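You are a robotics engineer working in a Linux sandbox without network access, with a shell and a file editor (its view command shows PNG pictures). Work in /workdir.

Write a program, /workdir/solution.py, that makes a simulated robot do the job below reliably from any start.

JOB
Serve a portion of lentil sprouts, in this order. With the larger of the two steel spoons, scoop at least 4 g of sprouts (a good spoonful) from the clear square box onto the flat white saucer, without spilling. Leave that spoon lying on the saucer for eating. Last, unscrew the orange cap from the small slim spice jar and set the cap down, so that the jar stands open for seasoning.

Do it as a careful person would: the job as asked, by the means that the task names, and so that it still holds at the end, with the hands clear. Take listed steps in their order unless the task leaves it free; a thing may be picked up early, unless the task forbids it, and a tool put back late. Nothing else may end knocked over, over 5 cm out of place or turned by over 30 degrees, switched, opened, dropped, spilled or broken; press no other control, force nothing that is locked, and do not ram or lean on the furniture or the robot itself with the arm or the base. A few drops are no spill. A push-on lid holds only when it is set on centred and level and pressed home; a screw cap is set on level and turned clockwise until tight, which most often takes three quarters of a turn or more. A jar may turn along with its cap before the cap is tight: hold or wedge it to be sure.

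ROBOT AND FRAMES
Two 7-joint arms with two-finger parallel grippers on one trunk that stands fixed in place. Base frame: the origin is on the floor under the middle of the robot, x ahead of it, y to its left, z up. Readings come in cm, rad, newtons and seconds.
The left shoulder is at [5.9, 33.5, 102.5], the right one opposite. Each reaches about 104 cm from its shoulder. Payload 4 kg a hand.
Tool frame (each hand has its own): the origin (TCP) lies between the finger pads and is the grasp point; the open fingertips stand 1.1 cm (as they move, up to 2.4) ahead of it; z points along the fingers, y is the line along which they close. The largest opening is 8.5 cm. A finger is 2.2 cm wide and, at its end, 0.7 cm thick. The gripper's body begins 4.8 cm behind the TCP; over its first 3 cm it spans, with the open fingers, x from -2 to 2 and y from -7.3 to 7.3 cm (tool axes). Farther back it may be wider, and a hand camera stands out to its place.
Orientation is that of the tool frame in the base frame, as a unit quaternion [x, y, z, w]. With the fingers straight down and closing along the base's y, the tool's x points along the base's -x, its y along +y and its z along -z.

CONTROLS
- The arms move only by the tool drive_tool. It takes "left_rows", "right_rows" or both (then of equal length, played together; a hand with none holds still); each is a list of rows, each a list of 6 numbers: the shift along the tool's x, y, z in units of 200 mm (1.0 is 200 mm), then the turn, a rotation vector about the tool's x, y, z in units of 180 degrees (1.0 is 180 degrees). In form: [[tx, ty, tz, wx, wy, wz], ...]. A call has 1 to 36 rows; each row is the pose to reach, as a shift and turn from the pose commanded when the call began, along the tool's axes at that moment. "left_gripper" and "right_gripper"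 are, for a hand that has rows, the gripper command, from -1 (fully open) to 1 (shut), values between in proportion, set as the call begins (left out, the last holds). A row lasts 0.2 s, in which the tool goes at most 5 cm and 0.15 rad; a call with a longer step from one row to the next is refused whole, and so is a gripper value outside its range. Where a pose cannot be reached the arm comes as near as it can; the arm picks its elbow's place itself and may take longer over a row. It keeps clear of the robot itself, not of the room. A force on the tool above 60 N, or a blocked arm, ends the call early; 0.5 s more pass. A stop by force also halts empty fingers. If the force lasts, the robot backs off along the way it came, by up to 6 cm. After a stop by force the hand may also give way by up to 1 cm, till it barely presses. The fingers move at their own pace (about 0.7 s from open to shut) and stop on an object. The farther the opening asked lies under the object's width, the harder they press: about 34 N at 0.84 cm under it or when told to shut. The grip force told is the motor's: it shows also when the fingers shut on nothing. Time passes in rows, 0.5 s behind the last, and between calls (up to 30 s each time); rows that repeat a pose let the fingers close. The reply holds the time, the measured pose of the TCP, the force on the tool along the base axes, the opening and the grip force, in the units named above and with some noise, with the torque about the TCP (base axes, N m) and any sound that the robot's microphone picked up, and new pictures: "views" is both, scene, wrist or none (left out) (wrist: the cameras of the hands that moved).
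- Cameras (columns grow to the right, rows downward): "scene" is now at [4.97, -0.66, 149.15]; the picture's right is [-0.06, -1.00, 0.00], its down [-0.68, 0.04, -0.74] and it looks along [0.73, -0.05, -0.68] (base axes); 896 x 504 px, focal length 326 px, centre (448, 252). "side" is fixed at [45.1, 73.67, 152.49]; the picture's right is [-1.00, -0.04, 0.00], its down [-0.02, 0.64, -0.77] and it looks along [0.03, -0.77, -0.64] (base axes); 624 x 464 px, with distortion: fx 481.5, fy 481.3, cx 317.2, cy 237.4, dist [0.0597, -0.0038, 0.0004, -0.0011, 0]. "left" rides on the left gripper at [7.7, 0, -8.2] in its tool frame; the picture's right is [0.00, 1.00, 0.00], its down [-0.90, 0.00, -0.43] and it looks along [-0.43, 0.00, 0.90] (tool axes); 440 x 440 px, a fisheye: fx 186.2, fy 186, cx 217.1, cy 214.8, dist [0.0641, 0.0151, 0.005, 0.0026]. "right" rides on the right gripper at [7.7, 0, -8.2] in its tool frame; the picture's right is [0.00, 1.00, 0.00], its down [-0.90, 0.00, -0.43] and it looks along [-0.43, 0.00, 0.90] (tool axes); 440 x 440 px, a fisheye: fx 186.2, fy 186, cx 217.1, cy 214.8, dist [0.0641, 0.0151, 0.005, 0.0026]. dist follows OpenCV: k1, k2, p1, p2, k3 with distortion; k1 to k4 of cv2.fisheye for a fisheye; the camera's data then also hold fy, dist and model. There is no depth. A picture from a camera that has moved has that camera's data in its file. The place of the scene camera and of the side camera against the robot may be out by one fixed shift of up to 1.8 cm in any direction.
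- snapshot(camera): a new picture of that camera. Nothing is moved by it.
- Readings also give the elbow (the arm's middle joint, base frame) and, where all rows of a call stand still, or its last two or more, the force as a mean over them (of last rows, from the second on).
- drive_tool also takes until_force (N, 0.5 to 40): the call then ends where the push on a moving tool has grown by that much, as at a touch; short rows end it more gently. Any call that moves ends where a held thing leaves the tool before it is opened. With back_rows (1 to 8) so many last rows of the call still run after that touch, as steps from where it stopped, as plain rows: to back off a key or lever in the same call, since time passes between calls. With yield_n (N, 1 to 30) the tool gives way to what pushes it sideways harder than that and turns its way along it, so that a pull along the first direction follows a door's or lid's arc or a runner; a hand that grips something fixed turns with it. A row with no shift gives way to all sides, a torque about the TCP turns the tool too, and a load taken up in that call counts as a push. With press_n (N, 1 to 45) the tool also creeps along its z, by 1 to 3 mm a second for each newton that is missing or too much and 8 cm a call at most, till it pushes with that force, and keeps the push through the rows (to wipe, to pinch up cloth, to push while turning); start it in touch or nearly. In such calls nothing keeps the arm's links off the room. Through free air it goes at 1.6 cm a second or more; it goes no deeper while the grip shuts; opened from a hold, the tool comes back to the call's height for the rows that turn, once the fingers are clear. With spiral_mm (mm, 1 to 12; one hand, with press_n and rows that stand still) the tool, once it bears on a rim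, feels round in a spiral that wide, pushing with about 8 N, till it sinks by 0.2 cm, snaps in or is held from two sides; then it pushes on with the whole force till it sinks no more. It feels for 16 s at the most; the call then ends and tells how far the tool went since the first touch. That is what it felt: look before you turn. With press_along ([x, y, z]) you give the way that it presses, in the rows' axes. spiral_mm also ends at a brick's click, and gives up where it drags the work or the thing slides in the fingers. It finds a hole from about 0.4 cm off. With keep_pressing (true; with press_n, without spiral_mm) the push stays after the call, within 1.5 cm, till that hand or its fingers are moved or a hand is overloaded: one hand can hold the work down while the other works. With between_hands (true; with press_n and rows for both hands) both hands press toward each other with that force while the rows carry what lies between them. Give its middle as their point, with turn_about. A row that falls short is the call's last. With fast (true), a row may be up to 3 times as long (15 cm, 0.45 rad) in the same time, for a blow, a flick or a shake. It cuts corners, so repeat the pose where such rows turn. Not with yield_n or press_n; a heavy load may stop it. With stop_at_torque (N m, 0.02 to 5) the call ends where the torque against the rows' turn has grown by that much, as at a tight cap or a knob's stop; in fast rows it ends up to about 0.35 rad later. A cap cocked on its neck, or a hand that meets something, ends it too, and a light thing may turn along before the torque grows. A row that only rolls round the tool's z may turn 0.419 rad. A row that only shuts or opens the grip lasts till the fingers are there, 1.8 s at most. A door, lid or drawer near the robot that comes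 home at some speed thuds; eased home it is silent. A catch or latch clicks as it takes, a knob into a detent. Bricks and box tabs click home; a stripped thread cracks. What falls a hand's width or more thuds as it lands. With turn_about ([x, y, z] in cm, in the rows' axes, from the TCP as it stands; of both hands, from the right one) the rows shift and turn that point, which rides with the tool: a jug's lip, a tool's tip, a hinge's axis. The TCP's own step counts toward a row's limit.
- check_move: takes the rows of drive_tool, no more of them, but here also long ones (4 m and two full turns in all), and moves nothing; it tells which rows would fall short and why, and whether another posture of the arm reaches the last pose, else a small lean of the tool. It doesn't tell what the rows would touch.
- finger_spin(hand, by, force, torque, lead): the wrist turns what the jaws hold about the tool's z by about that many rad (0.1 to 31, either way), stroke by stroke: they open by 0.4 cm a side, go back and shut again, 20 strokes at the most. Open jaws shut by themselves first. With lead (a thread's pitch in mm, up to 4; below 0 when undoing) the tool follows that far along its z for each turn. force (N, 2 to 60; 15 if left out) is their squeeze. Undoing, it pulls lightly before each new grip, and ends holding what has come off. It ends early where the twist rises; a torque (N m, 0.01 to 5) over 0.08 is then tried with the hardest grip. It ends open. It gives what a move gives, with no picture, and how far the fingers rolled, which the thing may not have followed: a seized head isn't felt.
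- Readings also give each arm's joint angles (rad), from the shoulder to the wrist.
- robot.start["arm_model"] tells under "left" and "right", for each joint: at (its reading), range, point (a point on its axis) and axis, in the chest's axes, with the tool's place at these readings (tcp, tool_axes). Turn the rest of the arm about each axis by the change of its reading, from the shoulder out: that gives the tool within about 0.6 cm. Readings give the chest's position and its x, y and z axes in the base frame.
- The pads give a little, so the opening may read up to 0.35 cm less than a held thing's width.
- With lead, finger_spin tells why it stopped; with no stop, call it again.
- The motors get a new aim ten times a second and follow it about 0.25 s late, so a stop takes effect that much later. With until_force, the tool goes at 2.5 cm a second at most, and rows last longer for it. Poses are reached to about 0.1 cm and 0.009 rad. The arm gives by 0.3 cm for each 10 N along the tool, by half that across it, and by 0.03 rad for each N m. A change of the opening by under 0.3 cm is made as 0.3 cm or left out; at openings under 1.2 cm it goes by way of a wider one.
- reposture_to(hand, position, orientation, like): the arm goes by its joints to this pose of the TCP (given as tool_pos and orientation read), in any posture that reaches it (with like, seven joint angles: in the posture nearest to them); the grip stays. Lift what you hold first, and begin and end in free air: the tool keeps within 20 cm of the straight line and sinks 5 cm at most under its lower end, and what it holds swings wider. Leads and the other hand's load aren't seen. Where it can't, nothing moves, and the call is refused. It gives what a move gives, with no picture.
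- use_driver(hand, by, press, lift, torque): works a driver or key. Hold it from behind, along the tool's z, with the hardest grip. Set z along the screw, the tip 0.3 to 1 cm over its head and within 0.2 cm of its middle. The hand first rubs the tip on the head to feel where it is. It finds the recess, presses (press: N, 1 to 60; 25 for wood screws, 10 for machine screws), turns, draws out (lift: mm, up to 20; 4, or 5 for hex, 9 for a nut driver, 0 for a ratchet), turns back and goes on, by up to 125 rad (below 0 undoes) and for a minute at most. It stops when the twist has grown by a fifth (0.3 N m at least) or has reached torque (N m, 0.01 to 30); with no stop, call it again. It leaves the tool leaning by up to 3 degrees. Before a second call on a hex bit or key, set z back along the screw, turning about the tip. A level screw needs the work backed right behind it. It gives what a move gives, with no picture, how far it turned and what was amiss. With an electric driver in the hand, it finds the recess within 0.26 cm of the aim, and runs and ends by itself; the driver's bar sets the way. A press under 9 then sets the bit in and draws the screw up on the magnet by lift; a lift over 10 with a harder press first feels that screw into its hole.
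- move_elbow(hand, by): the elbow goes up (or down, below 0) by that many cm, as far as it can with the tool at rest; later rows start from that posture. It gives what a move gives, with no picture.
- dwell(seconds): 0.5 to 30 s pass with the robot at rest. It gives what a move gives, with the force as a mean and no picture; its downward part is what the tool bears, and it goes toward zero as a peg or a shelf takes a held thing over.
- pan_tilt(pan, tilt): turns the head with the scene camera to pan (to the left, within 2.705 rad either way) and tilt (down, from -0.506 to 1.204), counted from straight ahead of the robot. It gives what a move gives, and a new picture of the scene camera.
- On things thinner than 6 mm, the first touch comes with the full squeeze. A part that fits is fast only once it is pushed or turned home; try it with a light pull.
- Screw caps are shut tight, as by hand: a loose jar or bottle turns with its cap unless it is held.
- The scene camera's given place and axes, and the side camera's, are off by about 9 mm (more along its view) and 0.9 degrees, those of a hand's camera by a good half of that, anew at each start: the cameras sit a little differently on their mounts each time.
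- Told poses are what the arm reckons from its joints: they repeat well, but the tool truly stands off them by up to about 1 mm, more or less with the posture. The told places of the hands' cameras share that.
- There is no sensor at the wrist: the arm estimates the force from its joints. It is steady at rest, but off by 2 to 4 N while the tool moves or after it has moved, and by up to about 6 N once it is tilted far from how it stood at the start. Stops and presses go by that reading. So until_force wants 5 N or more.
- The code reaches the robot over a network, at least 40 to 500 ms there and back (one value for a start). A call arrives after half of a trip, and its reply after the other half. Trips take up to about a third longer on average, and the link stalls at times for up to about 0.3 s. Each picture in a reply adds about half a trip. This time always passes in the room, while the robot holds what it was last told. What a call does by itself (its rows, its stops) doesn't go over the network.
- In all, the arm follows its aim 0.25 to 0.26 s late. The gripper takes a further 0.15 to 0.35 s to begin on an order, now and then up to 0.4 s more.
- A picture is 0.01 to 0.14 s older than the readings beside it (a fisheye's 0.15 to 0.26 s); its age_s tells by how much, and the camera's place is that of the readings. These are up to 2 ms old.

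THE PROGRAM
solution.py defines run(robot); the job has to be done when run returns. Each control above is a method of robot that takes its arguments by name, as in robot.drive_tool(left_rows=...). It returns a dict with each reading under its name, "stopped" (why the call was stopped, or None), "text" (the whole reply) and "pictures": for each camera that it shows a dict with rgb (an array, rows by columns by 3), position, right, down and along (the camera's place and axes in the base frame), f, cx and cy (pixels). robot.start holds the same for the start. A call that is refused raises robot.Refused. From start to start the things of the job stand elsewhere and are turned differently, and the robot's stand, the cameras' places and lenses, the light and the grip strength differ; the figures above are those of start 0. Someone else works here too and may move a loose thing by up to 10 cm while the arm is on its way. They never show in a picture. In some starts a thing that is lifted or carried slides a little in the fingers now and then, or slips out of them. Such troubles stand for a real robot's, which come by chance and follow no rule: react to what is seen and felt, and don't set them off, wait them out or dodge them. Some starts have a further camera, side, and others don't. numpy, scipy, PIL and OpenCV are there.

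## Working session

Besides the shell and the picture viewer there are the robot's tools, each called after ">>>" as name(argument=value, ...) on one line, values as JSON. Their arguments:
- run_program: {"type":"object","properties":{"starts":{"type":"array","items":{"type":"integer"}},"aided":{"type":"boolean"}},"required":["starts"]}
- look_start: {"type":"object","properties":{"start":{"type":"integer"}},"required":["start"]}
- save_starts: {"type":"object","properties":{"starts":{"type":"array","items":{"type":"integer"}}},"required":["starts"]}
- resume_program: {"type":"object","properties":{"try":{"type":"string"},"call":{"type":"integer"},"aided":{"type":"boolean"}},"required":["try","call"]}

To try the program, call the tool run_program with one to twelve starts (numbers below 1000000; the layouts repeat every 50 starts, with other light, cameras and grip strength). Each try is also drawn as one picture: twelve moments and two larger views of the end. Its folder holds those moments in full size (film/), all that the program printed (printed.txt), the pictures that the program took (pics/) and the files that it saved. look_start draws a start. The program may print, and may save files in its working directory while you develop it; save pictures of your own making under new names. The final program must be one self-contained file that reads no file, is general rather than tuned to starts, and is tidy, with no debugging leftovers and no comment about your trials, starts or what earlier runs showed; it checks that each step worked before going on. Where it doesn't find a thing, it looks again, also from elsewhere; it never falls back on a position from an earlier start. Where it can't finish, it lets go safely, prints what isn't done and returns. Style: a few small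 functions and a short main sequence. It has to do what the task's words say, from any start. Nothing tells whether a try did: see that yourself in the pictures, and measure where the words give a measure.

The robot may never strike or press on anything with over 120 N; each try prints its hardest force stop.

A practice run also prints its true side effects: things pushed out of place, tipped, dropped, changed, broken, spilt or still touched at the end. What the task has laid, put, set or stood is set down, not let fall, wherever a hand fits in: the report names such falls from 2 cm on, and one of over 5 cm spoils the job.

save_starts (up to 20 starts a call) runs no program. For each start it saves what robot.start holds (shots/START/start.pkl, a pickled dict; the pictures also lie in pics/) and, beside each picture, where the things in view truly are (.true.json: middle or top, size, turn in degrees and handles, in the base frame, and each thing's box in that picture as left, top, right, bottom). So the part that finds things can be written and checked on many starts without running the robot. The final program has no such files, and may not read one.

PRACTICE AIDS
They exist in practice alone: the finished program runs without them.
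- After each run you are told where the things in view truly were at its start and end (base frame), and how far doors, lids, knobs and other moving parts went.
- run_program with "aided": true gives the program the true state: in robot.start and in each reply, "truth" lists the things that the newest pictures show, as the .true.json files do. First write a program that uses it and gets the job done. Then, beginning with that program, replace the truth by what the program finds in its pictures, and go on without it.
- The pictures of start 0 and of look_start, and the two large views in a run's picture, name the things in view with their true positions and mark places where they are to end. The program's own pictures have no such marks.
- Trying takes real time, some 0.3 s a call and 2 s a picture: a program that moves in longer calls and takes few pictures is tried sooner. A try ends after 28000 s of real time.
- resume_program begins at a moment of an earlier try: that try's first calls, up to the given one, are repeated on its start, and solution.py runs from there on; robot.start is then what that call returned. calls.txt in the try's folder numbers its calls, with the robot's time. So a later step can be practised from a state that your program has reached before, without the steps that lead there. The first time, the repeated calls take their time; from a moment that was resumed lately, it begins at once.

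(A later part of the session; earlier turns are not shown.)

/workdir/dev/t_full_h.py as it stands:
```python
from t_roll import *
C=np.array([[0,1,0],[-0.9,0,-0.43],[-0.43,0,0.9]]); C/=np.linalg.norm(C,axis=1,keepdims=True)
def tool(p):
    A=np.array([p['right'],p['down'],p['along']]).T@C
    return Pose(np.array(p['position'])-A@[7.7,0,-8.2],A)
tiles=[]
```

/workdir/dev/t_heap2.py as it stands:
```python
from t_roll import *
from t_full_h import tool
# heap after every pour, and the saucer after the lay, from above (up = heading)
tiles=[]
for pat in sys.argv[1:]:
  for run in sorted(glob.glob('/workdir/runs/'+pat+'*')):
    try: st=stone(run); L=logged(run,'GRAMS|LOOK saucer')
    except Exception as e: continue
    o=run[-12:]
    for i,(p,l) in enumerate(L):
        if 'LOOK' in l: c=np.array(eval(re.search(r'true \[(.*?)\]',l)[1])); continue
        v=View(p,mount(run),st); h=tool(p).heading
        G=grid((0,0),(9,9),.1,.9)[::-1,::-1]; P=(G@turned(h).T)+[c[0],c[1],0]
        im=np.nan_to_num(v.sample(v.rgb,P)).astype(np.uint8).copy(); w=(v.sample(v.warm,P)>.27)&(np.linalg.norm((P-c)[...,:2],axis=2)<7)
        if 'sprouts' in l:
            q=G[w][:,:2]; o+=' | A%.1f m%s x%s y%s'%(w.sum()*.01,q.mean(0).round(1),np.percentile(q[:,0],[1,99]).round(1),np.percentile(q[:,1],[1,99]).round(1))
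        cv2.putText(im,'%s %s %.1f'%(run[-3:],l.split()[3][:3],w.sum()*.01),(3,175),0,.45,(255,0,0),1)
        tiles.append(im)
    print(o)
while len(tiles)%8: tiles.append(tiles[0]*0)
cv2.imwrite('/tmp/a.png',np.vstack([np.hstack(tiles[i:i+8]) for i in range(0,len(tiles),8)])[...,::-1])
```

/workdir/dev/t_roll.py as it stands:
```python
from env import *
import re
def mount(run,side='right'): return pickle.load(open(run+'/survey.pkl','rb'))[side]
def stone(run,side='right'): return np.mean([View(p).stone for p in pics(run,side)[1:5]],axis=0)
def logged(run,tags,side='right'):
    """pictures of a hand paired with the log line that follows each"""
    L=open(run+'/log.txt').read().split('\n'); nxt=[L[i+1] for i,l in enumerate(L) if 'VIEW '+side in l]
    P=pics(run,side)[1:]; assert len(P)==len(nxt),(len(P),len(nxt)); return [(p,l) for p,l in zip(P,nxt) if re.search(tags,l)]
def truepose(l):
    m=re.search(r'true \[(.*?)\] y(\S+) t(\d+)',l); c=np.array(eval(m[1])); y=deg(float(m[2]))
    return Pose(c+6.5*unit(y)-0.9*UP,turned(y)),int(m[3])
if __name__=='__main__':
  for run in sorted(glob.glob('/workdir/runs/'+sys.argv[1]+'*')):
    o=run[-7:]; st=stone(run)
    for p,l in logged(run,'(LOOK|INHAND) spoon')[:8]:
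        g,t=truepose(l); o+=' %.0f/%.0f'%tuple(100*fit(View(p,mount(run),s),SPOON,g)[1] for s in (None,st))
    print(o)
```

>>> run_program(starts=[216,217,218,219,220,221,223,224,226,228,229,230], aided=true)

```text
start 216: the program ran to its end; ended at 236 s after 142 calls; force stops 0; side effects: none; picture: runs/032_start216/film.png
truly, at the start (base frame, cm): spoon middle [61.6, -14.2, 90.9], turned -123.0 degrees; sprout box middle [43.2, 10.8, 93.3], turned -98.0 degrees; saucer middle [45.0, 33.2, 90.9], turned 3.0 degrees; spice jar middle [65.8, 17.3, 95.0], turned 8.0 degrees; lid middle [65.8, 17.3, 99.4], turned 8.0 degrees; kitchen scale tare button middle [63.9, -38.7, 91.9], slid to -0.0 (shut 0.0, open 0.2); kitchen scale middle [72.5, -33.2, 90.9], turned -90.0 degrees
truly, at the end (base frame, cm): spoon middle [39.8, 32.5, 91.8], turned 29.0 degrees; sprout box middle [43.2, 10.8, 93.3], turned -98.0 degrees; saucer middle [45.0, 33.2, 90.9], turned 3.0 degrees; spice jar middle [65.8, 17.3, 95.0], turned 8.0 degrees; lid middle [57.9, 25.1, 90.9], turned -32.0 degrees; bottle cap middle [83.4, 29.3, 108.6], turned -70.0 degrees; oil bottle middle [83.4, 29.3, 99.6], turned -70.0 degrees; box lid middle [95.0, -8.0, 90.5], turned -90.0 degrees
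truly, parts that move: kitchen scale tare button slides from 0 (shut) to 2 (open) mm: -0 at the start, -0 to -0 on the way, -0 at the end; top counter drawer slides from 0 (shut) to 475 (open) mm: 0 at the start, 0 to 0 on the way, 0 at the end; mill head turns from 0 (shut) to 360 (open) degrees: 0 at the start, 0 to 0 on the way, 0 at the end; kettle switch turns from 0 (shut) to 14 (open) degrees: 0 at the start, 0 to 0 on the way, 0 at the end; dial turns from 0 (shut) to 355 (open) degrees: 0 at the start, 0 to 0 on the way, 0 at the end; second counter drawer slides from 0 (shut) to 475 (open) mm: 0 at the start, 0 to 0 on the way, 0 at the end

start 217: the program ran to its end; ended at 309 s after 160 calls; force stops 0; side effects: none; picture: runs/032_start217/film.png
truly, at the start (base frame, cm): spoon middle [63.0, -14.9, 90.9], turned 88.0 degrees; sprout box middle [46.0, 6.2, 93.3], turned -90.0 degrees; saucer middle [42.0, 27.2, 90.9], turned 110.0 degrees; spice jar middle [64.1, 23.5, 95.0], turned -111.0 degrees; lid middle [64.1, 23.5, 99.4], turned -111.0 degrees; bottle cap middle [78.4, 24.3, 108.6], turned -70.0 degrees; tumbler middle [65.0, 48.2, 94.6], turned -90.0 degrees; oil bottle middle [78.4, 24.3, 99.6], turned -70.0 degrees
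truly, at the end (base frame, cm): spoon middle [36.8, 26.6, 91.8], turned 30.0 degrees; sprout box middle [46.0, 6.2, 93.3], turned -90.0 degrees; saucer middle [42.0, 27.2, 90.9], turned 110.0 degrees; spice jar middle [64.2, 23.5, 95.0], turned -111.0 degrees; bottle cap middle [78.4, 24.3, 108.6], turned -70.0 degrees; oil bottle middle [78.4, 24.3, 99.6], turned -70.0 degrees; lid middle [56.3, 31.6, 90.9], turned 167.0 degrees; lemon middle [91.3, 34.7, 95.8], turned -10.0 degrees; fruit dish middle [92.5, 31.3, 93.8], turned -90.0 degrees; tumbler middle [65.0, 48.2, 94.6], turned -90.0 degrees; lemon middle [95.5, 29.3, 95.8], turned 50.0 degrees; box lid middle [90.0, -13.0, 90.5], turned -90.0 degrees; top counter drawer middle [52.7, 53.0, 77.8], slid to 0.0 (shut 0.0, open 47.5); teaspoon middle [63.0, 58.2, 90.7], turned 10.0 degrees
truly, parts that move: top counter drawer slides from 0 (shut) to 475 (open) mm: 0 at the start, 0 to 0 on the way, 0 at the end; kitchen scale tare button slides from 0 (shut) to 2 (open) mm: -0 at the start, -0 to -0 on the way, -0 at the end; mill head turns from 0 (shut) to 360 (open) degrees: 0 at the start, 0 to 0 on the way, 0 at the end; kettle switch turns from 0 (shut) to 14 (open) degrees: 0 at the start, 0 to 0 on the way, 0 at the end; dial turns from 0 (shut) to 355 (open) degrees: 0 at the start, 0 to 0 on the way, 0 at the end; second counter drawer slides from 0 (shut) to 475 (open) mm: 0 at the start, 0 to 0 on the way, 0 at the end

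start 218: the program ran to its end; ended at 235 s after 130 calls; force stops 0; side effects: none; picture: runs/032_start218/film.png
truly, at the start (base frame, cm): spoon middle [56.0, -32.3, 90.9], turned -55.0 degrees; sprout box middle [56.0, -2.1, 93.3], turned -90.0 degrees; saucer middle [57.3, 17.6, 90.9], turned 83.0 degrees; spice jar middle [83.3, 19.5, 95.0], turned 94.0 degrees; tumbler middle [75.0, 39.9, 94.6], turned -90.0 degrees
truly, at the end (base frame, cm): spoon middle [52.2, 18.3, 91.8], turned 15.0 degrees; sprout box middle [56.0, -2.1, 93.3], turned -90.0 degrees; saucer middle [57.3, 17.6, 90.9], turned 83.0 degrees; spice jar middle [83.5, 19.4, 95.0], turned 93.0 degrees; bottle cap middle [88.4, 29.3, 108.6], turned -70.0 degrees; oil bottle middle [88.4, 29.3, 99.6], turned -70.0 degrees; tumbler middle [75.0, 39.9, 94.6], turned -90.0 degrees; box lid middle [100.0, -8.0, 90.5], turned -90.0 degrees; lid middle [55.3, 29.5, 90.9], turned 63.0 degrees; lemon middle [105.5, 34.3, 95.8], turned 50.0 degrees; fruit dish middle [102.5, 36.3, 93.8], turned -90.0 degrees; lemon middle [101.3, 39.7, 95.8], turned -10.0 degrees; cupboard lamp switch rocker middle [118.4, -8.0, 114.3], turned to -7.0 degrees (shut -7.0, open 7.0); teaspoon middle [73.0, 49.9, 90.7], turned 10.0 degrees; mill head middle [84.0, 55.9, 102.1], turned to 0.0 degrees (shut 0.0, open 360.0)
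truly, parts that move: mill head turns from 0 (shut) to 360 (open) degrees: 0 at the start, 0 to 0 on the way, 0 at the end; top counter drawer slides from 0 (shut) to 475 (open) mm: 0 at the start, 0 to 0 on the way, 0 at the end; kitchen scale tare button slides from 0 (shut) to 2 (open) mm: -0 at the start, -0 to -0 on the way, -0 at the end; right bowl cupboard door turns from 0 (shut) to 108 (open) degrees: 0 at the start, 0 to 0 on the way, 0 at the end; left bowl cupboard door turns from 0 (shut) to 108 (open) degrees: 0 at the start, 0 to 0 on the way, 0 at the end; cupboard lamp switch rocker turns from -7 (shut) to 7 (open) degrees: -7 at the start, -7 to -7 on the way, -7 at the end; second counter drawer slides from 0 (shut) to 475 (open) mm: 0 at the start, 0 to 0 on the way, 0 at the end

start 219: the program ran to its end; ended at 309 s after 147 calls; force stops 0; side effects: none; picture: runs/032_start219/film.png
truly, at the start (base frame, cm): spoon middle [50.5, -22.3, 90.9], turned -150.0 degrees; sprout box middle [53.5, 6.4, 93.3], turned 81.0 degrees; saucer middle [48.6, 28.7, 90.9], turned 118.0 degrees; spice jar middle [72.3, -1.5, 95.0], turned -16.0 degrees; lid middle [72.3, -1.5, 99.4], turned -16.0 degrees; bottle cap middle [83.4, 19.3, 108.6], turned -70.0 degrees; oil bottle middle [83.4, 19.3, 99.6], turned -70.0 degrees; kitchen scale tare button middle [63.9, -48.7, 91.9], slid to -0.0 (shut 0.0, open 0.2); tumbler middle [70.0, 45.2, 94.6], turned -90.0 degrees
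truly, at the end (base frame, cm): spoon middle [43.4, 28.6, 91.8], turned 26.0 degrees; sprout box middle [53.5, 6.4, 93.3], turned 81.0 degrees; saucer middle [48.6, 28.7, 90.9], turned 118.0 degrees; spice jar middle [72.3, -1.5, 95.0], turned -15.0 degrees; bottle cap middle [83.4, 19.3, 108.6], turned -70.0 degrees; box lid middle [95.0, -18.0, 90.5], turned -90.0 degrees; oil bottle middle [83.4, 19.3, 99.6], turned -70.0 degrees; kitchen scale middle [72.5, -43.2, 90.9], turned -90.0 degrees; lid middle [64.2, 34.4, 90.9], turned -41.0 degrees; kitchen scale tare button middle [63.9, -48.7, 91.9], slid to -0.0 (shut 0.0, open 0.2)
truly, parts that move: kitchen scale tare button slides from 0 (shut) to 2 (open) mm: -0 at the start, -0 to -0 on the way, -0 at the end; top counter drawer slides from 0 (shut) to 475 (open) mm: 0 at the start, 0 to 0 on the way, 0 at the end; mill head turns from 0 (shut) to 360 (open) degrees: 0 at the start, 0 to 0 on the way, 0 at the end; second counter drawer slides from 0 (shut) to 475 (open) mm: 0 at the start, 0 to 0 on the way, 0 at the end

start 220: the program ran to its end; ended at 251 s after 136 calls; force stops 0; side effects: none; picture: runs/032_start220/film.png
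truly, at the start (base frame, cm): spoon middle [50.4, -39.3, 90.9], turned 102.0 degrees; sprout box middle [51.6, -9.0, 93.3], turned -29.0 degrees; saucer middle [54.1, 16.2, 90.9], turned -167.0 degrees; spice jar middle [75.4, 13.1, 95.0], turned 130.0 degrees
truly, at the end (base frame, cm): spoon middle [48.9, 16.8, 91.8], turned 16.0 degrees; sprout box middle [51.6, -9.0, 93.3], turned -29.0 degrees; saucer middle [54.1, 16.2, 90.9], turned -167.0 degrees; spice jar middle [75.6, 13.1, 95.0], turned 130.0 degrees; bottle cap middle [83.4, 24.3, 108.6], turned -70.0 degrees; oil bottle middle [83.4, 24.3, 99.6], turned -70.0 degrees; lid middle [61.6, 31.1, 90.9], turned 65.0 degrees; box lid middle [95.0, -13.0, 90.5], turned -90.0 degrees; tumbler middle [70.0, 38.9, 94.6], turned -90.0 degrees; lemon middle [100.5, 29.3, 95.8], turned 50.0 degrees; fruit dish middle [97.5, 31.3, 93.8], turned -90.0 degrees; lemon middle [96.3, 34.7, 95.8], turned -10.0 degrees; cupboard lamp switch rocker middle [113.4, -13.0, 114.3], turned to -7.0 degrees (shut -7.0, open 7.0)
truly, parts that move: kitchen scale tare button slides from 0 (shut) to 2 (open) mm: -0 at the start, -0 to -0 on the way, -0 at the end; mill head turns from 0 (shut) to 360 (open) degrees: 0 at the start, 0 to 0 on the way, 0 at the end; top counter drawer slides from 0 (shut) to 475 (open) mm: 0 at the start, 0 to 0 on the way, 0 at the end; dial turns from 0 (shut) to 355 (open) degrees: 0 at the start, 0 to 0 on the way, 0 at the end; kettle switch turns from 0 (shut) to 14 (open) degrees: 0 at the start, 0 to 0 on the way, 0 at the end; right bowl cupboard door turns from 0 (shut) to 108 (open) degrees: 0 at the start, 0 to 0 on the way, 0 at the end; second counter drawer slides from 0 (shut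) to 475 (open) mm: 0 at the start, 0 to 0 on the way, 0 at the end; cupboard lamp switch rocker turns from -7 (shut) to 7 (open) degrees: -7 at the start, -7 to -7 on the way, -7 at the end

start 221: the program ran to its end; ended at 233 s after 130 calls; force stops 0; side effects: none; picture: runs/032_start221/film.png
truly, at the start (base frame, cm): spoon middle [42.4, -31.5, 90.9], turned -40.0 degrees; sprout box middle [51.0, -5.1, 93.3], turned -90.0 degrees; saucer middle [49.6, 16.1, 90.9], turned 113.0 degrees; spice jar middle [74.2, 23.8, 95.0], turned -16.0 degrees; lid middle [74.2, 23.8, 99.4], turned -16.0 degrees; tumbler middle [70.0, 36.9, 94.6], turned -90.0 degrees; kitchen scale tare button middle [63.9, -43.7, 91.9], slid to -0.0 (shut 0.0, open 0.2); kitchen scale middle [72.5, -38.2, 90.9], turned -90.0 degrees; bottle cap middle [83.4, 24.3, 108.6], turned -70.0 degrees
truly, at the end (base frame, cm): spoon middle [43.9, 16.1, 91.8], turned 18.0 degrees; sprout box middle [51.0, -5.1, 93.3], turned -90.0 degrees; saucer middle [49.6, 16.1, 90.9], turned 113.0 degrees; spice jar middle [74.3, 23.7, 95.0], turned -17.0 degrees; bottle cap middle [83.4, 24.3, 108.6], turned -70.0 degrees; oil bottle middle [83.4, 24.3, 99.6], turned -70.0 degrees; tumbler middle [70.0, 36.9, 94.6], turned -90.0 degrees; lid middle [58.2, 29.7, 90.9], turned -56.0 degrees; fruit dish middle [97.5, 31.3, 93.8], turned -90.0 degrees; lemon middle [96.3, 34.7, 95.8], turned -10.0 degrees; lemon middle [100.5, 29.3, 95.8], turned 50.0 degrees; teaspoon middle [68.0, 46.9, 90.7], turned 10.0 degrees; mill head middle [79.0, 52.9, 102.1], turned to 0.0 degrees (shut 0.0, open 360.0); pepper mill middle [79.0, 52.9, 95.1], turned -90.0 degrees; box lid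 middle [95.0, -13.0, 90.5], turned -90.0 degrees
truly, parts that move: kitchen scale tare button slides from 0 (shut) to 2 (open) mm: -0 at the start, -0 to -0 on the way, -0 at the end; mill head turns from 0 (shut) to 360 (open) degrees: 0 at the start, 0 to 0 on the way, 0 at the end; top counter drawer slides from 0 (shut) to 475 (open) mm: 0 at the start, 0 to 0 on the way, 0 at the end; dial turns from 0 (shut) to 355 (open) degrees: 0 at the start, 0 to 0 on the way, 0 at the end; right bowl cupboard door turns from 0 (shut) to 108 (open) degrees: 0 at the start, 0 to 0 on the way, 0 at the end; second counter drawer slides from 0 (shut) to 475 (open) mm: 0 at the start, 0 to 0 on the way, 0 at the end

start 223: the program ran to its end; ended at 293 s after 176 calls; force stops 0; side effects: none; picture: runs/032_start223/film.png
truly, at the start (base frame, cm): spoon middle [65.4, -18.0, 90.9], turned 138.0 degrees; sprout box middle [50.0, 3.0, 93.3], turned -90.0 degrees; saucer middle [53.6, 21.6, 90.9], turned 90.0 degrees; spice jar middle [61.0, 34.0, 95.0], turned 127.0 degrees; lid middle [61.0, 34.0, 99.4], turned 127.0 degrees; tumbler middle [69.0, 45.0, 94.6], turned -90.0 degrees; teaspoon middle [67.0, 55.0, 90.7], turned 10.0 degrees
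truly, at the end (base frame, cm): spoon middle [48.1, 21.7, 91.8], turned 19.0 degrees; sprout box middle [50.0, 3.0, 93.3], turned -90.0 degrees; saucer middle [53.6, 21.6, 90.9], turned 90.0 degrees; spice jar middle [68.7, 25.7, 95.0], turned 178.0 degrees; tumbler middle [69.0, 45.0, 94.6], turned -90.0 degrees
truly, parts that move: mill head turns from 0 (shut) to 360 (open) degrees: 0 at the start, 0 to 0 on the way, 0 at the end; top counter drawer slides from 0 (shut) to 475 (open) mm: 0 at the start, 0 to 0 on the way, 0 at the end; kitchen scale tare button slides from 0 (shut) to 2 (open) mm: -0 at the start, -0 to -0 on the way, -0 at the end; dial turns from 0 (shut) to 355 (open) degrees: 0 at the start, 0 to 0 on the way, 0 at the end; second counter drawer slides from 0 (shut) to 475 (open) mm: 0 at the start, 0 to 0 on the way, 0 at the end
Trouble: the right hand has lost what it held
Trouble: the cap is not seen in front of the hand that holds the jar
The hands cannot be cleared: it found no way there; nothing moved
Not done: the sprouts are served, but the jar does not stand open with its cap set down.

start 224: the program ran to its end; ended at 231 s after 134 calls; force stops 0; side effects: none; picture: runs/032_start224/film.png
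truly, at the start (base frame, cm): spoon middle [46.6, -15.5, 90.9], turned -178.0 degrees; sprout box middle [44.6, -0.3, 93.3], turned -2.0 degrees; saucer middle [50.0, 24.6, 90.9], turned 7.0 degrees; spice jar middle [74.5, 2.5, 95.0], turned -109.0 degrees; lid middle [74.5, 2.5, 99.4], turned -109.0 degrees; kitchen scale tare button middle [63.9, -43.7, 91.9], slid to -0.0 (shut 0.0, open 0.2); tumbler middle [70.0, 41.8, 94.6], turned -90.0 degrees; kitchen scale middle [72.5, -38.2, 90.9], turned -90.0 degrees; bottle cap middle [83.4, 24.3, 108.6], turned -70.0 degrees
truly, at the end (base frame, cm): spoon middle [43.8, 24.3, 91.7], turned 23.0 degrees; sprout box middle [44.6, -0.3, 93.3], turned -2.0 degrees; saucer middle [50.0, 24.6, 90.9], turned 7.0 degrees; spice jar middle [74.5, 2.4, 95.0], turned -105.0 degrees; lid middle [60.4, 16.5, 90.9], turned -133.0 degrees; bottle cap middle [83.4, 24.3, 108.6], turned -70.0 degrees; box lid middle [95.0, -13.0, 90.5], turned -90.0 degrees; oil bottle middle [83.4, 24.3, 99.6], turned -70.0 degrees; kitchen scale middle [72.5, -38.2, 90.9], turned -90.0 degrees; jar lid middle [100.0, -33.5, 97.4], turned -90.0 degrees; cupboard lamp switch rocker middle [113.4, -13.0, 114.3], turned to -7.0 degrees (shut -7.0, open 7.0); kitchen scale tare button middle [63.9, -43.7, 91.9], slid to -0.0 (shut 0.0, open 0.2); lentil jar middle [100.0, -33.5, 93.9], turned -90.0 degrees
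truly, parts that move: kitchen scale tare button slides from 0 (shut) to 2 (open) mm: -0 at the start, -0 to -0 on the way, -0 at the end; mill head turns from 0 (shut) to 360 (open) degrees: 0 at the start, 0 to 0 on the way, 0 at the end; top counter drawer slides from 0 (shut) to 475 (open) mm: 0 at the start, 0 to 0 on the way, 0 at the end; dial turns from 0 (shut) to 355 (open) degrees: 0 at the start, 0 to 0 on the way, 0 at the end; cupboard lamp switch rocker turns from -7 (shut) to 7 (open) degrees: -7 at the start, -7 to -7 on the way, -7 at the end

start 226: the program ran to its end; ended at 248 s after 130 calls; force stops 0; side effects: none; picture: runs/032_start226/film.png
truly, at the start (base frame, cm): spoon middle [57.3, -26.3, 90.9], turned -110.0 degrees; sprout box middle [55.7, -2.8, 93.3], turned -29.0 degrees; saucer middle [56.8, 22.7, 90.9], turned 71.0 degrees; spice jar middle [85.1, 18.4, 95.0], turned -104.0 degrees; lid middle [85.1, 18.4, 99.4], turned -104.0 degrees
truly, at the end (base frame, cm): spoon middle [51.1, 22.9, 91.8], turned 18.0 degrees; sprout box middle [55.7, -2.8, 93.3], turned -29.0 degrees; saucer middle [56.8, 22.7, 90.9], turned 71.0 degrees; spice jar middle [85.2, 18.3, 95.0], turned -99.0 degrees; bottle cap middle [88.4, 29.3, 108.6], turned -70.0 degrees; oil bottle middle [88.4, 29.3, 99.6], turned -70.0 degrees; box lid middle [100.0, -8.0, 90.5], turned -90.0 degrees; tumbler middle [75.0, 41.4, 94.6], turned -90.0 degrees; lemon middle [105.5, 34.3, 95.8], turned 50.0 degrees; fruit dish middle [102.5, 36.3, 93.8], turned -90.0 degrees; lemon middle [101.3, 39.7, 95.8], turned -10.0 degrees; lid middle [63.0, 42.5, 90.9], turned -159.0 degrees; cupboard lamp switch rocker middle [118.4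, -8.0, 114.3], turned to -7.0 degrees (shut -7.0, open 7.0)
truly, parts that move: mill head turns from 0 (shut) to 360 (open) degrees: 0 at the start, 0 to 0 on the way, 0 at the end; top counter drawer slides from 0 (shut) to 475 (open) mm: 0 at the start, 0 to 0 on the way, 0 at the end; kitchen scale tare button slides from 0 (shut) to 2 (open) mm: -0 at the start, -0 to -0 on the way, -0 at the end; dial turns from 0 (shut) to 355 (open) degrees: 0 at the start, 0 to 0 on the way, 0 at the end; cupboard lamp switch rocker turns from -7 (shut) to 7 (open) degrees: -7 at the start, -7 to -7 on the way, -7 at the end; second counter drawer slides from 0 (shut) to 475 (open) mm: 0 at the start, 0 to 0 on the way, 0 at the end

start 228: the program ran to its end; ended at 511 s after 228 calls; force stops 0; side effects: none; picture: runs/032_start228/film.png
truly, at the start (base frame, cm): spoon middle [65.0, -16.0, 90.9], turned 18.0 degrees; sprout box middle [48.0, 3.0, 93.3], turned -90.0 degrees; saucer middle [53.5, 25.9, 90.9], turned -129.0 degrees; spice jar middle [61.0, 11.0, 95.0], turned 4.0 degrees; lid middle [61.0, 11.0, 99.4], turned 4.0 degrees; tumbler middle [67.0, 45.0, 94.6], turned -90.0 degrees; kitchen scale tare button middle [68.9, -43.7, 91.9], slid to -0.0 (shut 0.0, open 0.2)
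truly, at the end (base frame, cm): spoon middle [47.6, 25.8, 91.7], turned 21.0 degrees; sprout box middle [47.7, 3.1, 93.3], turned -88.0 degrees; saucer middle [53.5, 25.9, 90.9], turned -129.0 degrees; spice jar middle [61.0, 11.1, 95.0], turned 6.0 degrees; lid middle [69.0, 24.9, 90.9], turned -123.0 degrees; bottle cap middle [88.4, 24.3, 108.6], turned -70.0 degrees; oil bottle middle [88.4, 24.3, 99.6], turned -70.0 degrees; tumbler middle [67.0, 45.0, 94.6], turned -90.0 degrees; box lid middle [100.0, -13.0, 90.5], turned -90.0 degrees; teaspoon middle [65.0, 55.0, 90.7], turned 10.0 degrees
truly, parts that move: kitchen scale tare button slides from 0 (shut) to 2 (open) mm: -0 at the start, -0 to -0 on the way, -0 at the end; mill head turns from 0 (shut) to 360 (open) degrees: 0 at the start, 0 to 0 on the way, 0 at the end; top counter drawer slides from 0 (shut) to 475 (open) mm: 0 at the start, 0 to 0 on the way, 0 at the end; second counter drawer slides from 0 (shut) to 475 (open) mm: 0 at the start, 0 to 0 on the way, 0 at the end
Trouble: the right hand has lost what it held
Trouble: the right hand has lost what it held

start 229: the program ran to its end; ended at 240 s after 130 calls; force stops 0; side effects: none; picture: runs/032_start229/film.png
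truly, at the start (base frame, cm): spoon middle [61.5, -14.3, 90.9], turned -71.0 degrees; sprout box middle [43.1, 3.0, 93.3], turned -90.0 degrees; saucer middle [47.0, 24.2, 90.9], turned -128.0 degrees; spice jar middle [71.5, 12.1, 95.0], turned -17.0 degrees; lid middle [71.5, 12.1, 99.4], turned -17.0 degrees; tumbler middle [62.1, 45.0, 94.6], turned -90.0 degrees; kitchen scale tare button middle [63.9, -43.7, 91.9], slid to -0.0 (shut 0.0, open 0.2); bottle cap middle [83.4, 24.3, 108.6], turned -70.0 degrees; cereal bowl middle [71.0, -58.0, 93.4], turned -90.0 degrees; sponge middle [65.0, -74.5, 91.6]
truly, at the end (base frame, cm): spoon middle [42.0, 23.9, 91.8], turned 24.0 degrees; sprout box middle [43.1, 3.0, 93.3], turned -90.0 degrees; saucer middle [47.0, 24.2, 90.9], turned -128.0 degrees; spice jar middle [71.5, 12.1, 95.0], turned -17.0 degrees; bottle cap middle [83.4, 24.3, 108.6], turned -70.0 degrees; oil bottle middle [83.4, 24.3, 99.6], turned -70.0 degrees; lid middle [63.5, 26.1, 90.9], turned -53.0 degrees; box lid middle [95.0, -13.0, 90.5], turned -90.0 degrees; tumbler middle [62.1, 45.0, 94.6], turned -90.0 degrees; teaspoon middle [60.1, 55.0, 90.7], turned 10.0 degrees; fruit dish middle [97.5, 31.3, 93.8], turned -90.0 degrees; lemon middle [100.5, 29.3, 95.8], turned 50.0 degrees; lemon middle [96.3, 34.7, 95.8], turned -10.0 degrees; mill head middle [71.1, 61.0, 102.1], turned to 0.0 degrees (shut 0.0, open 360.0)
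truly, parts that move: kitchen scale tare button slides from 0 (shut) to 2 (open) mm: -0 at the start, -0 to -0 on the way, -0 at the end; mill head turns from 0 (shut) to 360 (open) degrees: 0 at the start, 0 to 0 on the way, 0 at the end; top counter drawer slides from 0 (shut) to 475 (open) mm: 0 at the start, 0 to 0 on the way, 0 at the end; dial turns from 0 (shut) to 355 (open) degrees: 0 at the start, 0 to 0 on the way, 0 at the end

start 230: the program ran to its end; ended at 256 s after 148 calls; force stops 0; side effects: none; picture: runs/032_start230/film.png
truly, at the start (base frame, cm): spoon middle [48.5, -15.8, 90.9], turned -143.0 degrees; sprout box middle [49.2, 4.9, 93.3], turned 91.0 degrees; saucer middle [52.5, 28.2, 90.9], turned -86.0 degrees; spice jar middle [70.4, 22.6, 95.0], turned -168.0 degrees; lid middle [70.4, 22.6, 99.4], turned -168.0 degrees; kitchen scale tare button middle [68.9, -43.7, 91.9], slid to -0.0 (shut 0.0, open 0.2)
truly, at the end (base frame, cm): spoon middle [47.3, 28.0, 91.8], turned 23.0 degrees; sprout box middle [49.2, 4.9, 93.3], turned 91.0 degrees; saucer middle [52.5, 28.2, 90.9], turned -86.0 degrees; spice jar middle [70.5, 22.6, 95.0], turned -169.0 degrees; bottle cap middle [88.4, 24.3, 108.6], turned -70.0 degrees; oil bottle middle [88.4, 24.3, 99.6], turned -70.0 degrees; lid middle [66.3, 34.5, 90.9], turned 90.0 degrees; tumbler middle [77.8, 45.0, 94.6], turned -90.0 degrees; lemon middle [101.3, 34.7, 95.8], turned -10.0 degrees; fruit dish middle [102.5, 31.3, 93.8], turned -90.0 degrees; lemon middle [105.5, 29.3, 95.8], turned 50.0 degrees
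truly, parts that move: kitchen scale tare button slides from 0 (shut) to 2 (open) mm: -0 at the start, -0 to -0 on the way, -0 at the end; top counter drawer slides from 0 (shut) to 475 (open) mm: 0 at the start, 0 to 0 on the way, 0 at the end; mill head turns from 0 (shut) to 360 (open) degrees: 0 at the start, 0 to 0 on the way, 0 at the end; left bowl cupboard door turns from 0 (shut) to 108 (open) degrees: 0 at the start, 0 to 0 on the way, 0 at the end; second counter drawer slides from 0 (shut) to 475 (open) mm: 0 at the start, 0 to 0 on the way, 0 at the end
```

```bash
cd /workdir; grep -v VIEW runs/032_start223/log.txt | awk '/GRAMS steel/{f=1} f' | cut -c1-200 | grep -v TEXT
```

```text
142 255.4 GRAMS steel area 12.0 [48.1, 21.7, 91.8] 19.0
143 256.6   go r 2 [ 44.    20.22 105.98] w 2.44 F [-1. -1.  0.] Tz -0.19 q [ 0.52  1.06 -1.  ] el 138  
143 256.6 PLAN jar 11 room 0.4
144 258.8   go r 8 [ 52.87  32.4  103.03] w 6.04 F [-0. -1.  0.] Tz -0.03 q [ 1.19  0.84 -1.88] el 126  
145 258.8 LOOK spice jar off 0.2 true [61.0, 34.0, 99.4] y127.0 t0 err [-0.09 -0.23  0.  ] r0.59 n1 
146 260.6   go r 5 [56.49 32.95 96.95] w 6.04 F [ 1. -2.  1.] Tz -0.03 q [ 1.22  0.77 -1.96] el 122  
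147 260.6 LOOK spice jar off 0.1 true [61.0, 34.0, 99.4] y127.0 t0 err [-0.16 -0.23  0.  ] r0.81 n1 
148 262.1   go r 4 [60.07 33.63 94.25] w 6.04 F [ 0. -1.  3.] Tz -0.1 q [ 1.21  0.74 -1.93] el 118  
149 262.1 LOOK spice jar off 0.2 true [61.0, 34.0, 99.4] y127.0 t0 err [ 0.  -0.2  0. ] r0.88 n1 
150 264.0   go r 3 [60.01 33.63 94.33] w 4.28 F [ 1. -1.  3.] Tz -0.11 q [ 1.21  0.74 -1.93] el 118  
150 264.0 PLAN cap [49.  43.8 92.3] 120 work [69.  25.8] 71 h 4 mid [64.64 30.16]
151 266.0   go r 3 [60.   33.62 98.36] w 4.16 F [ 1. -2.  3.] Tz -0.01 q [ 1.18  0.77 -1.84] el 121  
152 273.6   go r 35 [68.71 24.86 98.35] w 4.16 F [ 1. -2.  4.] Tz 0.06 q [ 3.08 -0.12 -1.95] el 116  
153 274.8   go r 15 [68.69 24.83 98.34] w 4.16 F [-0. -2.  3.] Tz -0.07 q [ 2.95 -0.12 -1.82] el 116 stopped in row 3 (right hand): the force on the tool changed by as much as was asked; the commanded
154 276.2   go r 15 [68.71 24.85 98.35] w 4.16 F [ 1. -1.  2.] Tz 0.06 q [ 2.94 -0.13 -1.81] el 116 stopped in row 4 (right hand): the force on the tool changed by as much as was asked; the commanded 
155 277.5   go r 15 [68.73 24.84 98.35] w 4.16 F [ 1. -1.  2.] Tz -0.01 q [ 2.92 -0.13 -1.8 ] el 116 stopped in row 3 (right hand): the force on the tool changed by as much as was asked; the commanded
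156 277.5 INHAND spice jar true [69.0, 25.7, 99.5] y178.0 t1 err [ 0.02 -0.46  2.8 ] r-0.10 shift [-0.   -0.48 -1.15]
156 277.5 TROUBLE the cap is not seen in front of the hand that holds the jar
158 279.9   go l 3 [ 29.96  50.01 114.  ] w 8.52 F [-0.  0.  0.] Tz 0.1 q [0.07 1.59 1.43] el 144  
159 280.9   go l 2 [ 29.96  50.01 114.  ] w 8.52 F [0. 0. 0.] Tz 0.1 q [0.07 1.59 1.43] el 144  
161 283.5   go r 3 [68.6  24.9  98.37] w 5.88 F [-0. -1.  2.] Tz -0.13 q [ 2.92 -0.13 -1.81] el 116  
162 285.1   go r 5 [ 68.68  24.92 106.03] w 5.88 F [-0. -3. -1.] Tz -0.28 q [ 2.58 -0.27 -1.72] el 124  
163 292.4   go r 23 [ 29.89 -49.8  114.55] w 5.88 F [-0.  0. -1.] Tz -0.2 q [ 3.06 -1.61 -1.49] el 144  
163 292.4 REFUSED reposture_to it found no way there; nothing moved
163 292.4 END {'spoon': ([48.1, 21.7, 91.8], 19.0, 5), 'sprout box': ([50.0, 3.0, 93.3], -90.0, 0), 'saucer': ([53.6, 21.6, 90.9], 90.0, 0), 'spice jar': ([68.7, 25.7, 95.0], 178.0, 0), 'lid': ([68.7,
```

View /workdir/runs/032_start223/film.png

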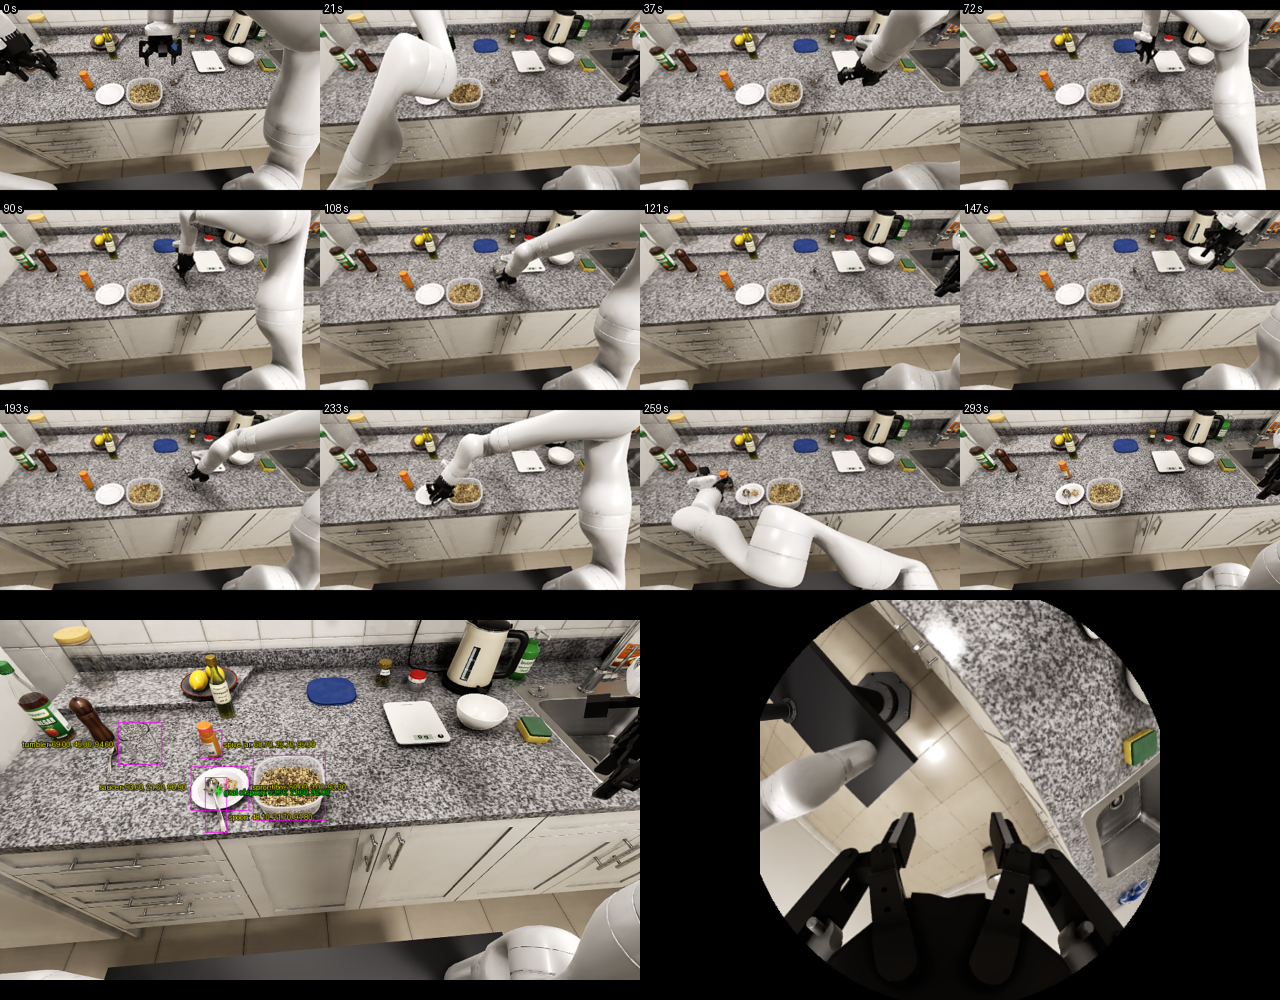

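```bash
cd /workdir && grep -v VIEW runs/032_start228/log.txt | grep -E "TROUBLE|SURVEY spoon|PLAN|FULL|MOVED|GRAMS|SEARCH|REPOST|LOOK spoon|stopped" | cut -c1-170 | head -70; python3 dev/t_rel.py | tail -12; grep -h "PLAN cap" runs/032_*/log.txt | cut -c11-; python3 dev/t_heap2.py 032_ >/dev/null
```

```text
 27  57.4 SURVEY spoon true [65.0, -16.0, 90.9] y18.0 t0 err [-0.1  0.   0. ] -0deg
 27  57.4 PLAN spoon [-10.97   0.     2.63] [ 0.48 -0.   -0.88] None
 29  83.0 LOOK spoon off 0.2 true [65.0, -16.0, 90.9] y18.0 t0 err [-0.09  0.03  0.  ] -1deg r0.99 n1 
 31  85.8 LOOK spoon off 0.0 true [65.0, -16.0, 90.9] y18.0 t0 err [-0.09  0.02  0.  ] -1deg r1.11 n1 
 38 101.0   go r 6 [ 60.56 -17.36 101.68] w 0.0 F [-1. -0.  1.] Tz -0.36 q [ 0.51  0.69 -0.4 ] el 141 stopped in row 6 (right hand): the held thing left the tool; the com
 38 101.0 TROUBLE the right hand has lost what it held
 72 166.0 SURVEY spoon true [63.3, -16.2, 90.9] y16.0 t14 err [-0.07 -0.01  0.  ] 1deg
 72 166.0 PLAN spoon [-10.97   0.     2.63] [ 0.48 -0.   -0.88] None
 74 190.1 LOOK spoon off 0.1 true [63.3, -16.2, 90.9] y16.0 t14 err [-0.08 -0.08  0.  ] 1deg r1.04 n1 
 76 193.0 LOOK spoon off 0.1 true [63.3, -16.2, 90.9] y16.0 t14 err [-0.03 -0.1   0.  ] 1deg r1.02 n1 
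 83 207.8   go r 6 [ 58.91 -17.57  99.05] w 0.0 F [-0. -1. -0.] Tz 0.06 q [-0.87  0.77  0.79] el 139 stopped in row 4 (right hand): the held thing left the tool; the comm
 83 207.8 TROUBLE the right hand has lost what it held
 91 227.4 REPOSTURE right [-0.59 -0.05  0.02  1.61  0.    1.58  1.51] None
119 280.7 SURVEY spoon true [63.0, -16.3, 90.9] y17.0 t0 err [-0.12 -0.03  0.  ] -1deg
119 280.7 PLAN spoon [-10.97   0.     2.63] [ 0.48 -0.   -0.88] None
121 307.0 LOOK spoon off 0.2 true [63.0, -16.3, 90.9] y17.0 t0 err [-0.06  0.04  0.  ] -1deg r0.92 n1 
123 309.7 LOOK spoon off 0.1 true [63.0, -16.3, 90.9] y17.0 t0 err [-0.11 -0.    0.  ] -2deg r1.07 n1 
130 324.5 PLAN sprout box 41 lean -13
145 352.5 FULL True 6
145 352.5 PLAN saucer 21 lean 35
150 360.3 PLAN saucer 21 lean 42
154 377.0 GRAMS sprouts area 18.1 [46.9, 28.3, 97.3] 21.0
155 379.4 PLAN saucer 21 lean 25
160 384.1 PLAN saucer 21 lean 37
168 398.2 GRAMS steel area 12.8 [47.6, 25.8, 91.7] 21.0
169 400.6 PLAN jar 111 room -0.6
174 413.0 MOVED sprout box [48.0, 3.0, 93.3] [47.7, 3.1, 93.3] -88.0
176 415.9 PLAN cap [69.11 24.98 92.3 ] 60 work [67.11 12.98] 91 h 1 mid [63.83 11.89]
179 423.7   go r 7 [66.78 12.42 95.7 ] w 4.11 F [-4. -2.  1.] Tz -0.75 q [0.2  0.74 1.36] el 107 stopped in row 3 (right hand): the force on the tool changed by as much a
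180 425.3   go r 8 [66.82 12.43 95.7 ] w 4.11 F [-4. -2.  1.] Tz -0.78 q [0.19 0.74 1.36] el 107 stopped in row 3 (right hand): the force on the tool changed by as much a
181 427.1   go r 8 [66.82 12.43 95.7 ] w 4.11 F [-4. -2.  1.] Tz -0.8 q [0.19 0.74 1.36] el 107 stopped in row 3 (right hand): the force on the tool changed by as much as
202 482.8   go l 12 [69.09 24.99 92.27] w 3.88 F [-0.  3.  4.] Tz 0.08 q [-0.28  1.41 -1.03] el 129 stopped in row 11 (left hand): the force on the tool changed by as muc
209 499.2   go r 7 [61.36 10.28 95.7 ] w 4.11 F [ 0. -0.  0.] Tz -0.29 q [0.18 1.21 1.51] el 106 stopped in row 3 (right hand): the force on the tool changed by as much a
210 500.8   go r 8 [61.35 10.26 95.7 ] w 4.11 F [-1. -0.  1.] Tz -0.28 q [0.18 1.23 1.5 ] el 106 stopped in row 3 (right hand): the force on the tool changed by as much a
211 502.5   go r 8 [61.32 10.27 95.7 ] w 4.11 F [-1. -1.  1.] Tz -0.31 q [0.17 1.23 1.51] el 106 stopped in row 3 (right hand): the force on the tool changed by as much a
032_start216 z91.8 t 4 -> d0.0 dy  +0 t 5 | w1.07 lean27 bowl a+1.6 l+1.9 tcp a-9.2 z3.97 end 5.2 [1. 0. 2.] 
032_start217 z92.1 t 5 -> d0.0 dy  +1 t 5 | w1.08 lean31 bowl a+1.7 l+2.0 tcp a-9.5 z4.09 end 5.2 [0. 0. 2.] 
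032_start218 z91.9 t 6 -> d0.0 dy  +0 t 5 | w1.07 lean23 bowl a+1.8 l+2.0 tcp a-8.9 z4.06 end 5.1 [0. 2. 2.] 
032_start219 z91.9 t 5 -> d0.1 dy  +0 t 5 | w1.07 lean23 bowl a+1.9 l+2.1 tcp a-9.3 z4.13 end 5.2 [ 0.  0. -1.] 
032_start220 z92.0 t 5 -> d0.1 dy  +0 t 5 | w1.09 lean25 bowl a+1.8 l+2.0 tcp a-9.3 z4.05 end 5.2 [0. 1. 1.] 
032_start221 z91.9 t 5 -> d0.0 dy  +0 t 5 | w0.99 lean29 bowl a+1.1 l+1.8 tcp a-9.2 z4.07 end 5.7 [-1.  0.  2.] 
032_start223 z91.9 t 4 -> d0.0 dy  +0 t 5 | w1.04 lean31 bowl a+1.3 l+1.9 tcp a-9.6 z4.08 end 5.5 [0. 0. 0.] 
032_start224 z92.1 t 4 -> d0.0 dy  +0 t 5 | w1.01 lean32 bowl a+0.7 l+2.1 tcp a-9.4 z4.12 end 6.2 [-2.  1.  0.] 
032_start226 z91.9 t 4 -> d0.0 dy  +0 t 5 | w1.03 lean31 bowl a+1.1 l+2.0 tcp a-9.4 z3.97 end 5.7 [ 1.  3. -1.] 
032_start228 z92.2 t 4 -> d0.0 dy  +0 t 5 | w1.05 lean37 bowl a+1.0 l+2.0 tcp a-9.9 z4.42 end 5.9 [-0. -2.  1.] 
032_start229 z91.9 t 4 -> d0.0 dy  +0 t 5 | w1.08 lean25 bowl a+1.8 l+1.8 tcp a-9.3 z3.99 end 5.0 [1. 2. 1.] 
032_start230 z91.8 t 5 -> d0.0 dy  +0 t 5 | w1.08 lean31 bowl a+1.6 l+1.8 tcp a-9.4 z3.97 end 5.2 [ 0.  2. -1.] 
PLAN cap [57.91 25.06 92.3 ] 120 work [65.91 17.06] 80 h 1 mid [65.91 17.06]
PLAN cap [56.12 31.52 92.3 ] 90 work [64.12 23.52] 92 h 1 mid [64.12 23.52]
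PLAN cap [55.39 29.41 92.3 ] 120 work [69.39 29.41] 90 h 1 mid [77.03 23.95]
PLAN cap [64.26 34.37 92.3 ] 120 work [68.26 24.37] 96 h 1 mid [72.4  10.49]
PLAN cap [61.6  30.97 92.3 ] 90 work [69.6  22.97] 94 h 1 mid [72.87 17.52]
PLAN cap [58.22 29.5  92.3 ] 120 work [68.22 23.5 ] 90 h 1 mid [71.49 23.5 ]
PLAN cap [49.  43.8 92.3] 120 work [69.  25.8] 71 h 4 mid [64.64 30.16]
PLAN cap [60.44 16.51 92.3 ] 120 work [64.44  6.51] 88 h 1 mid [69.89  4.33]
PLAN cap [63.09 42.23 92.3 ] 90 work [69.09 32.23] 89 h 1 mid [77.81 24.6 ]
PLAN cap [69.11 24.98 92.3 ] 60 work [67.11 12.98] 91 h 1 mid [63.83 11.89]
PLAN cap [63.55 26.11 92.3 ] 120 work [67.55 16.11] 75 h 1 mid [69.74 13.92]
PLAN cap [66.43 34.6  92.3 ] 60 work [68.43 22.6 ] 81 h 1 mid [69.52 22.6 ]
```

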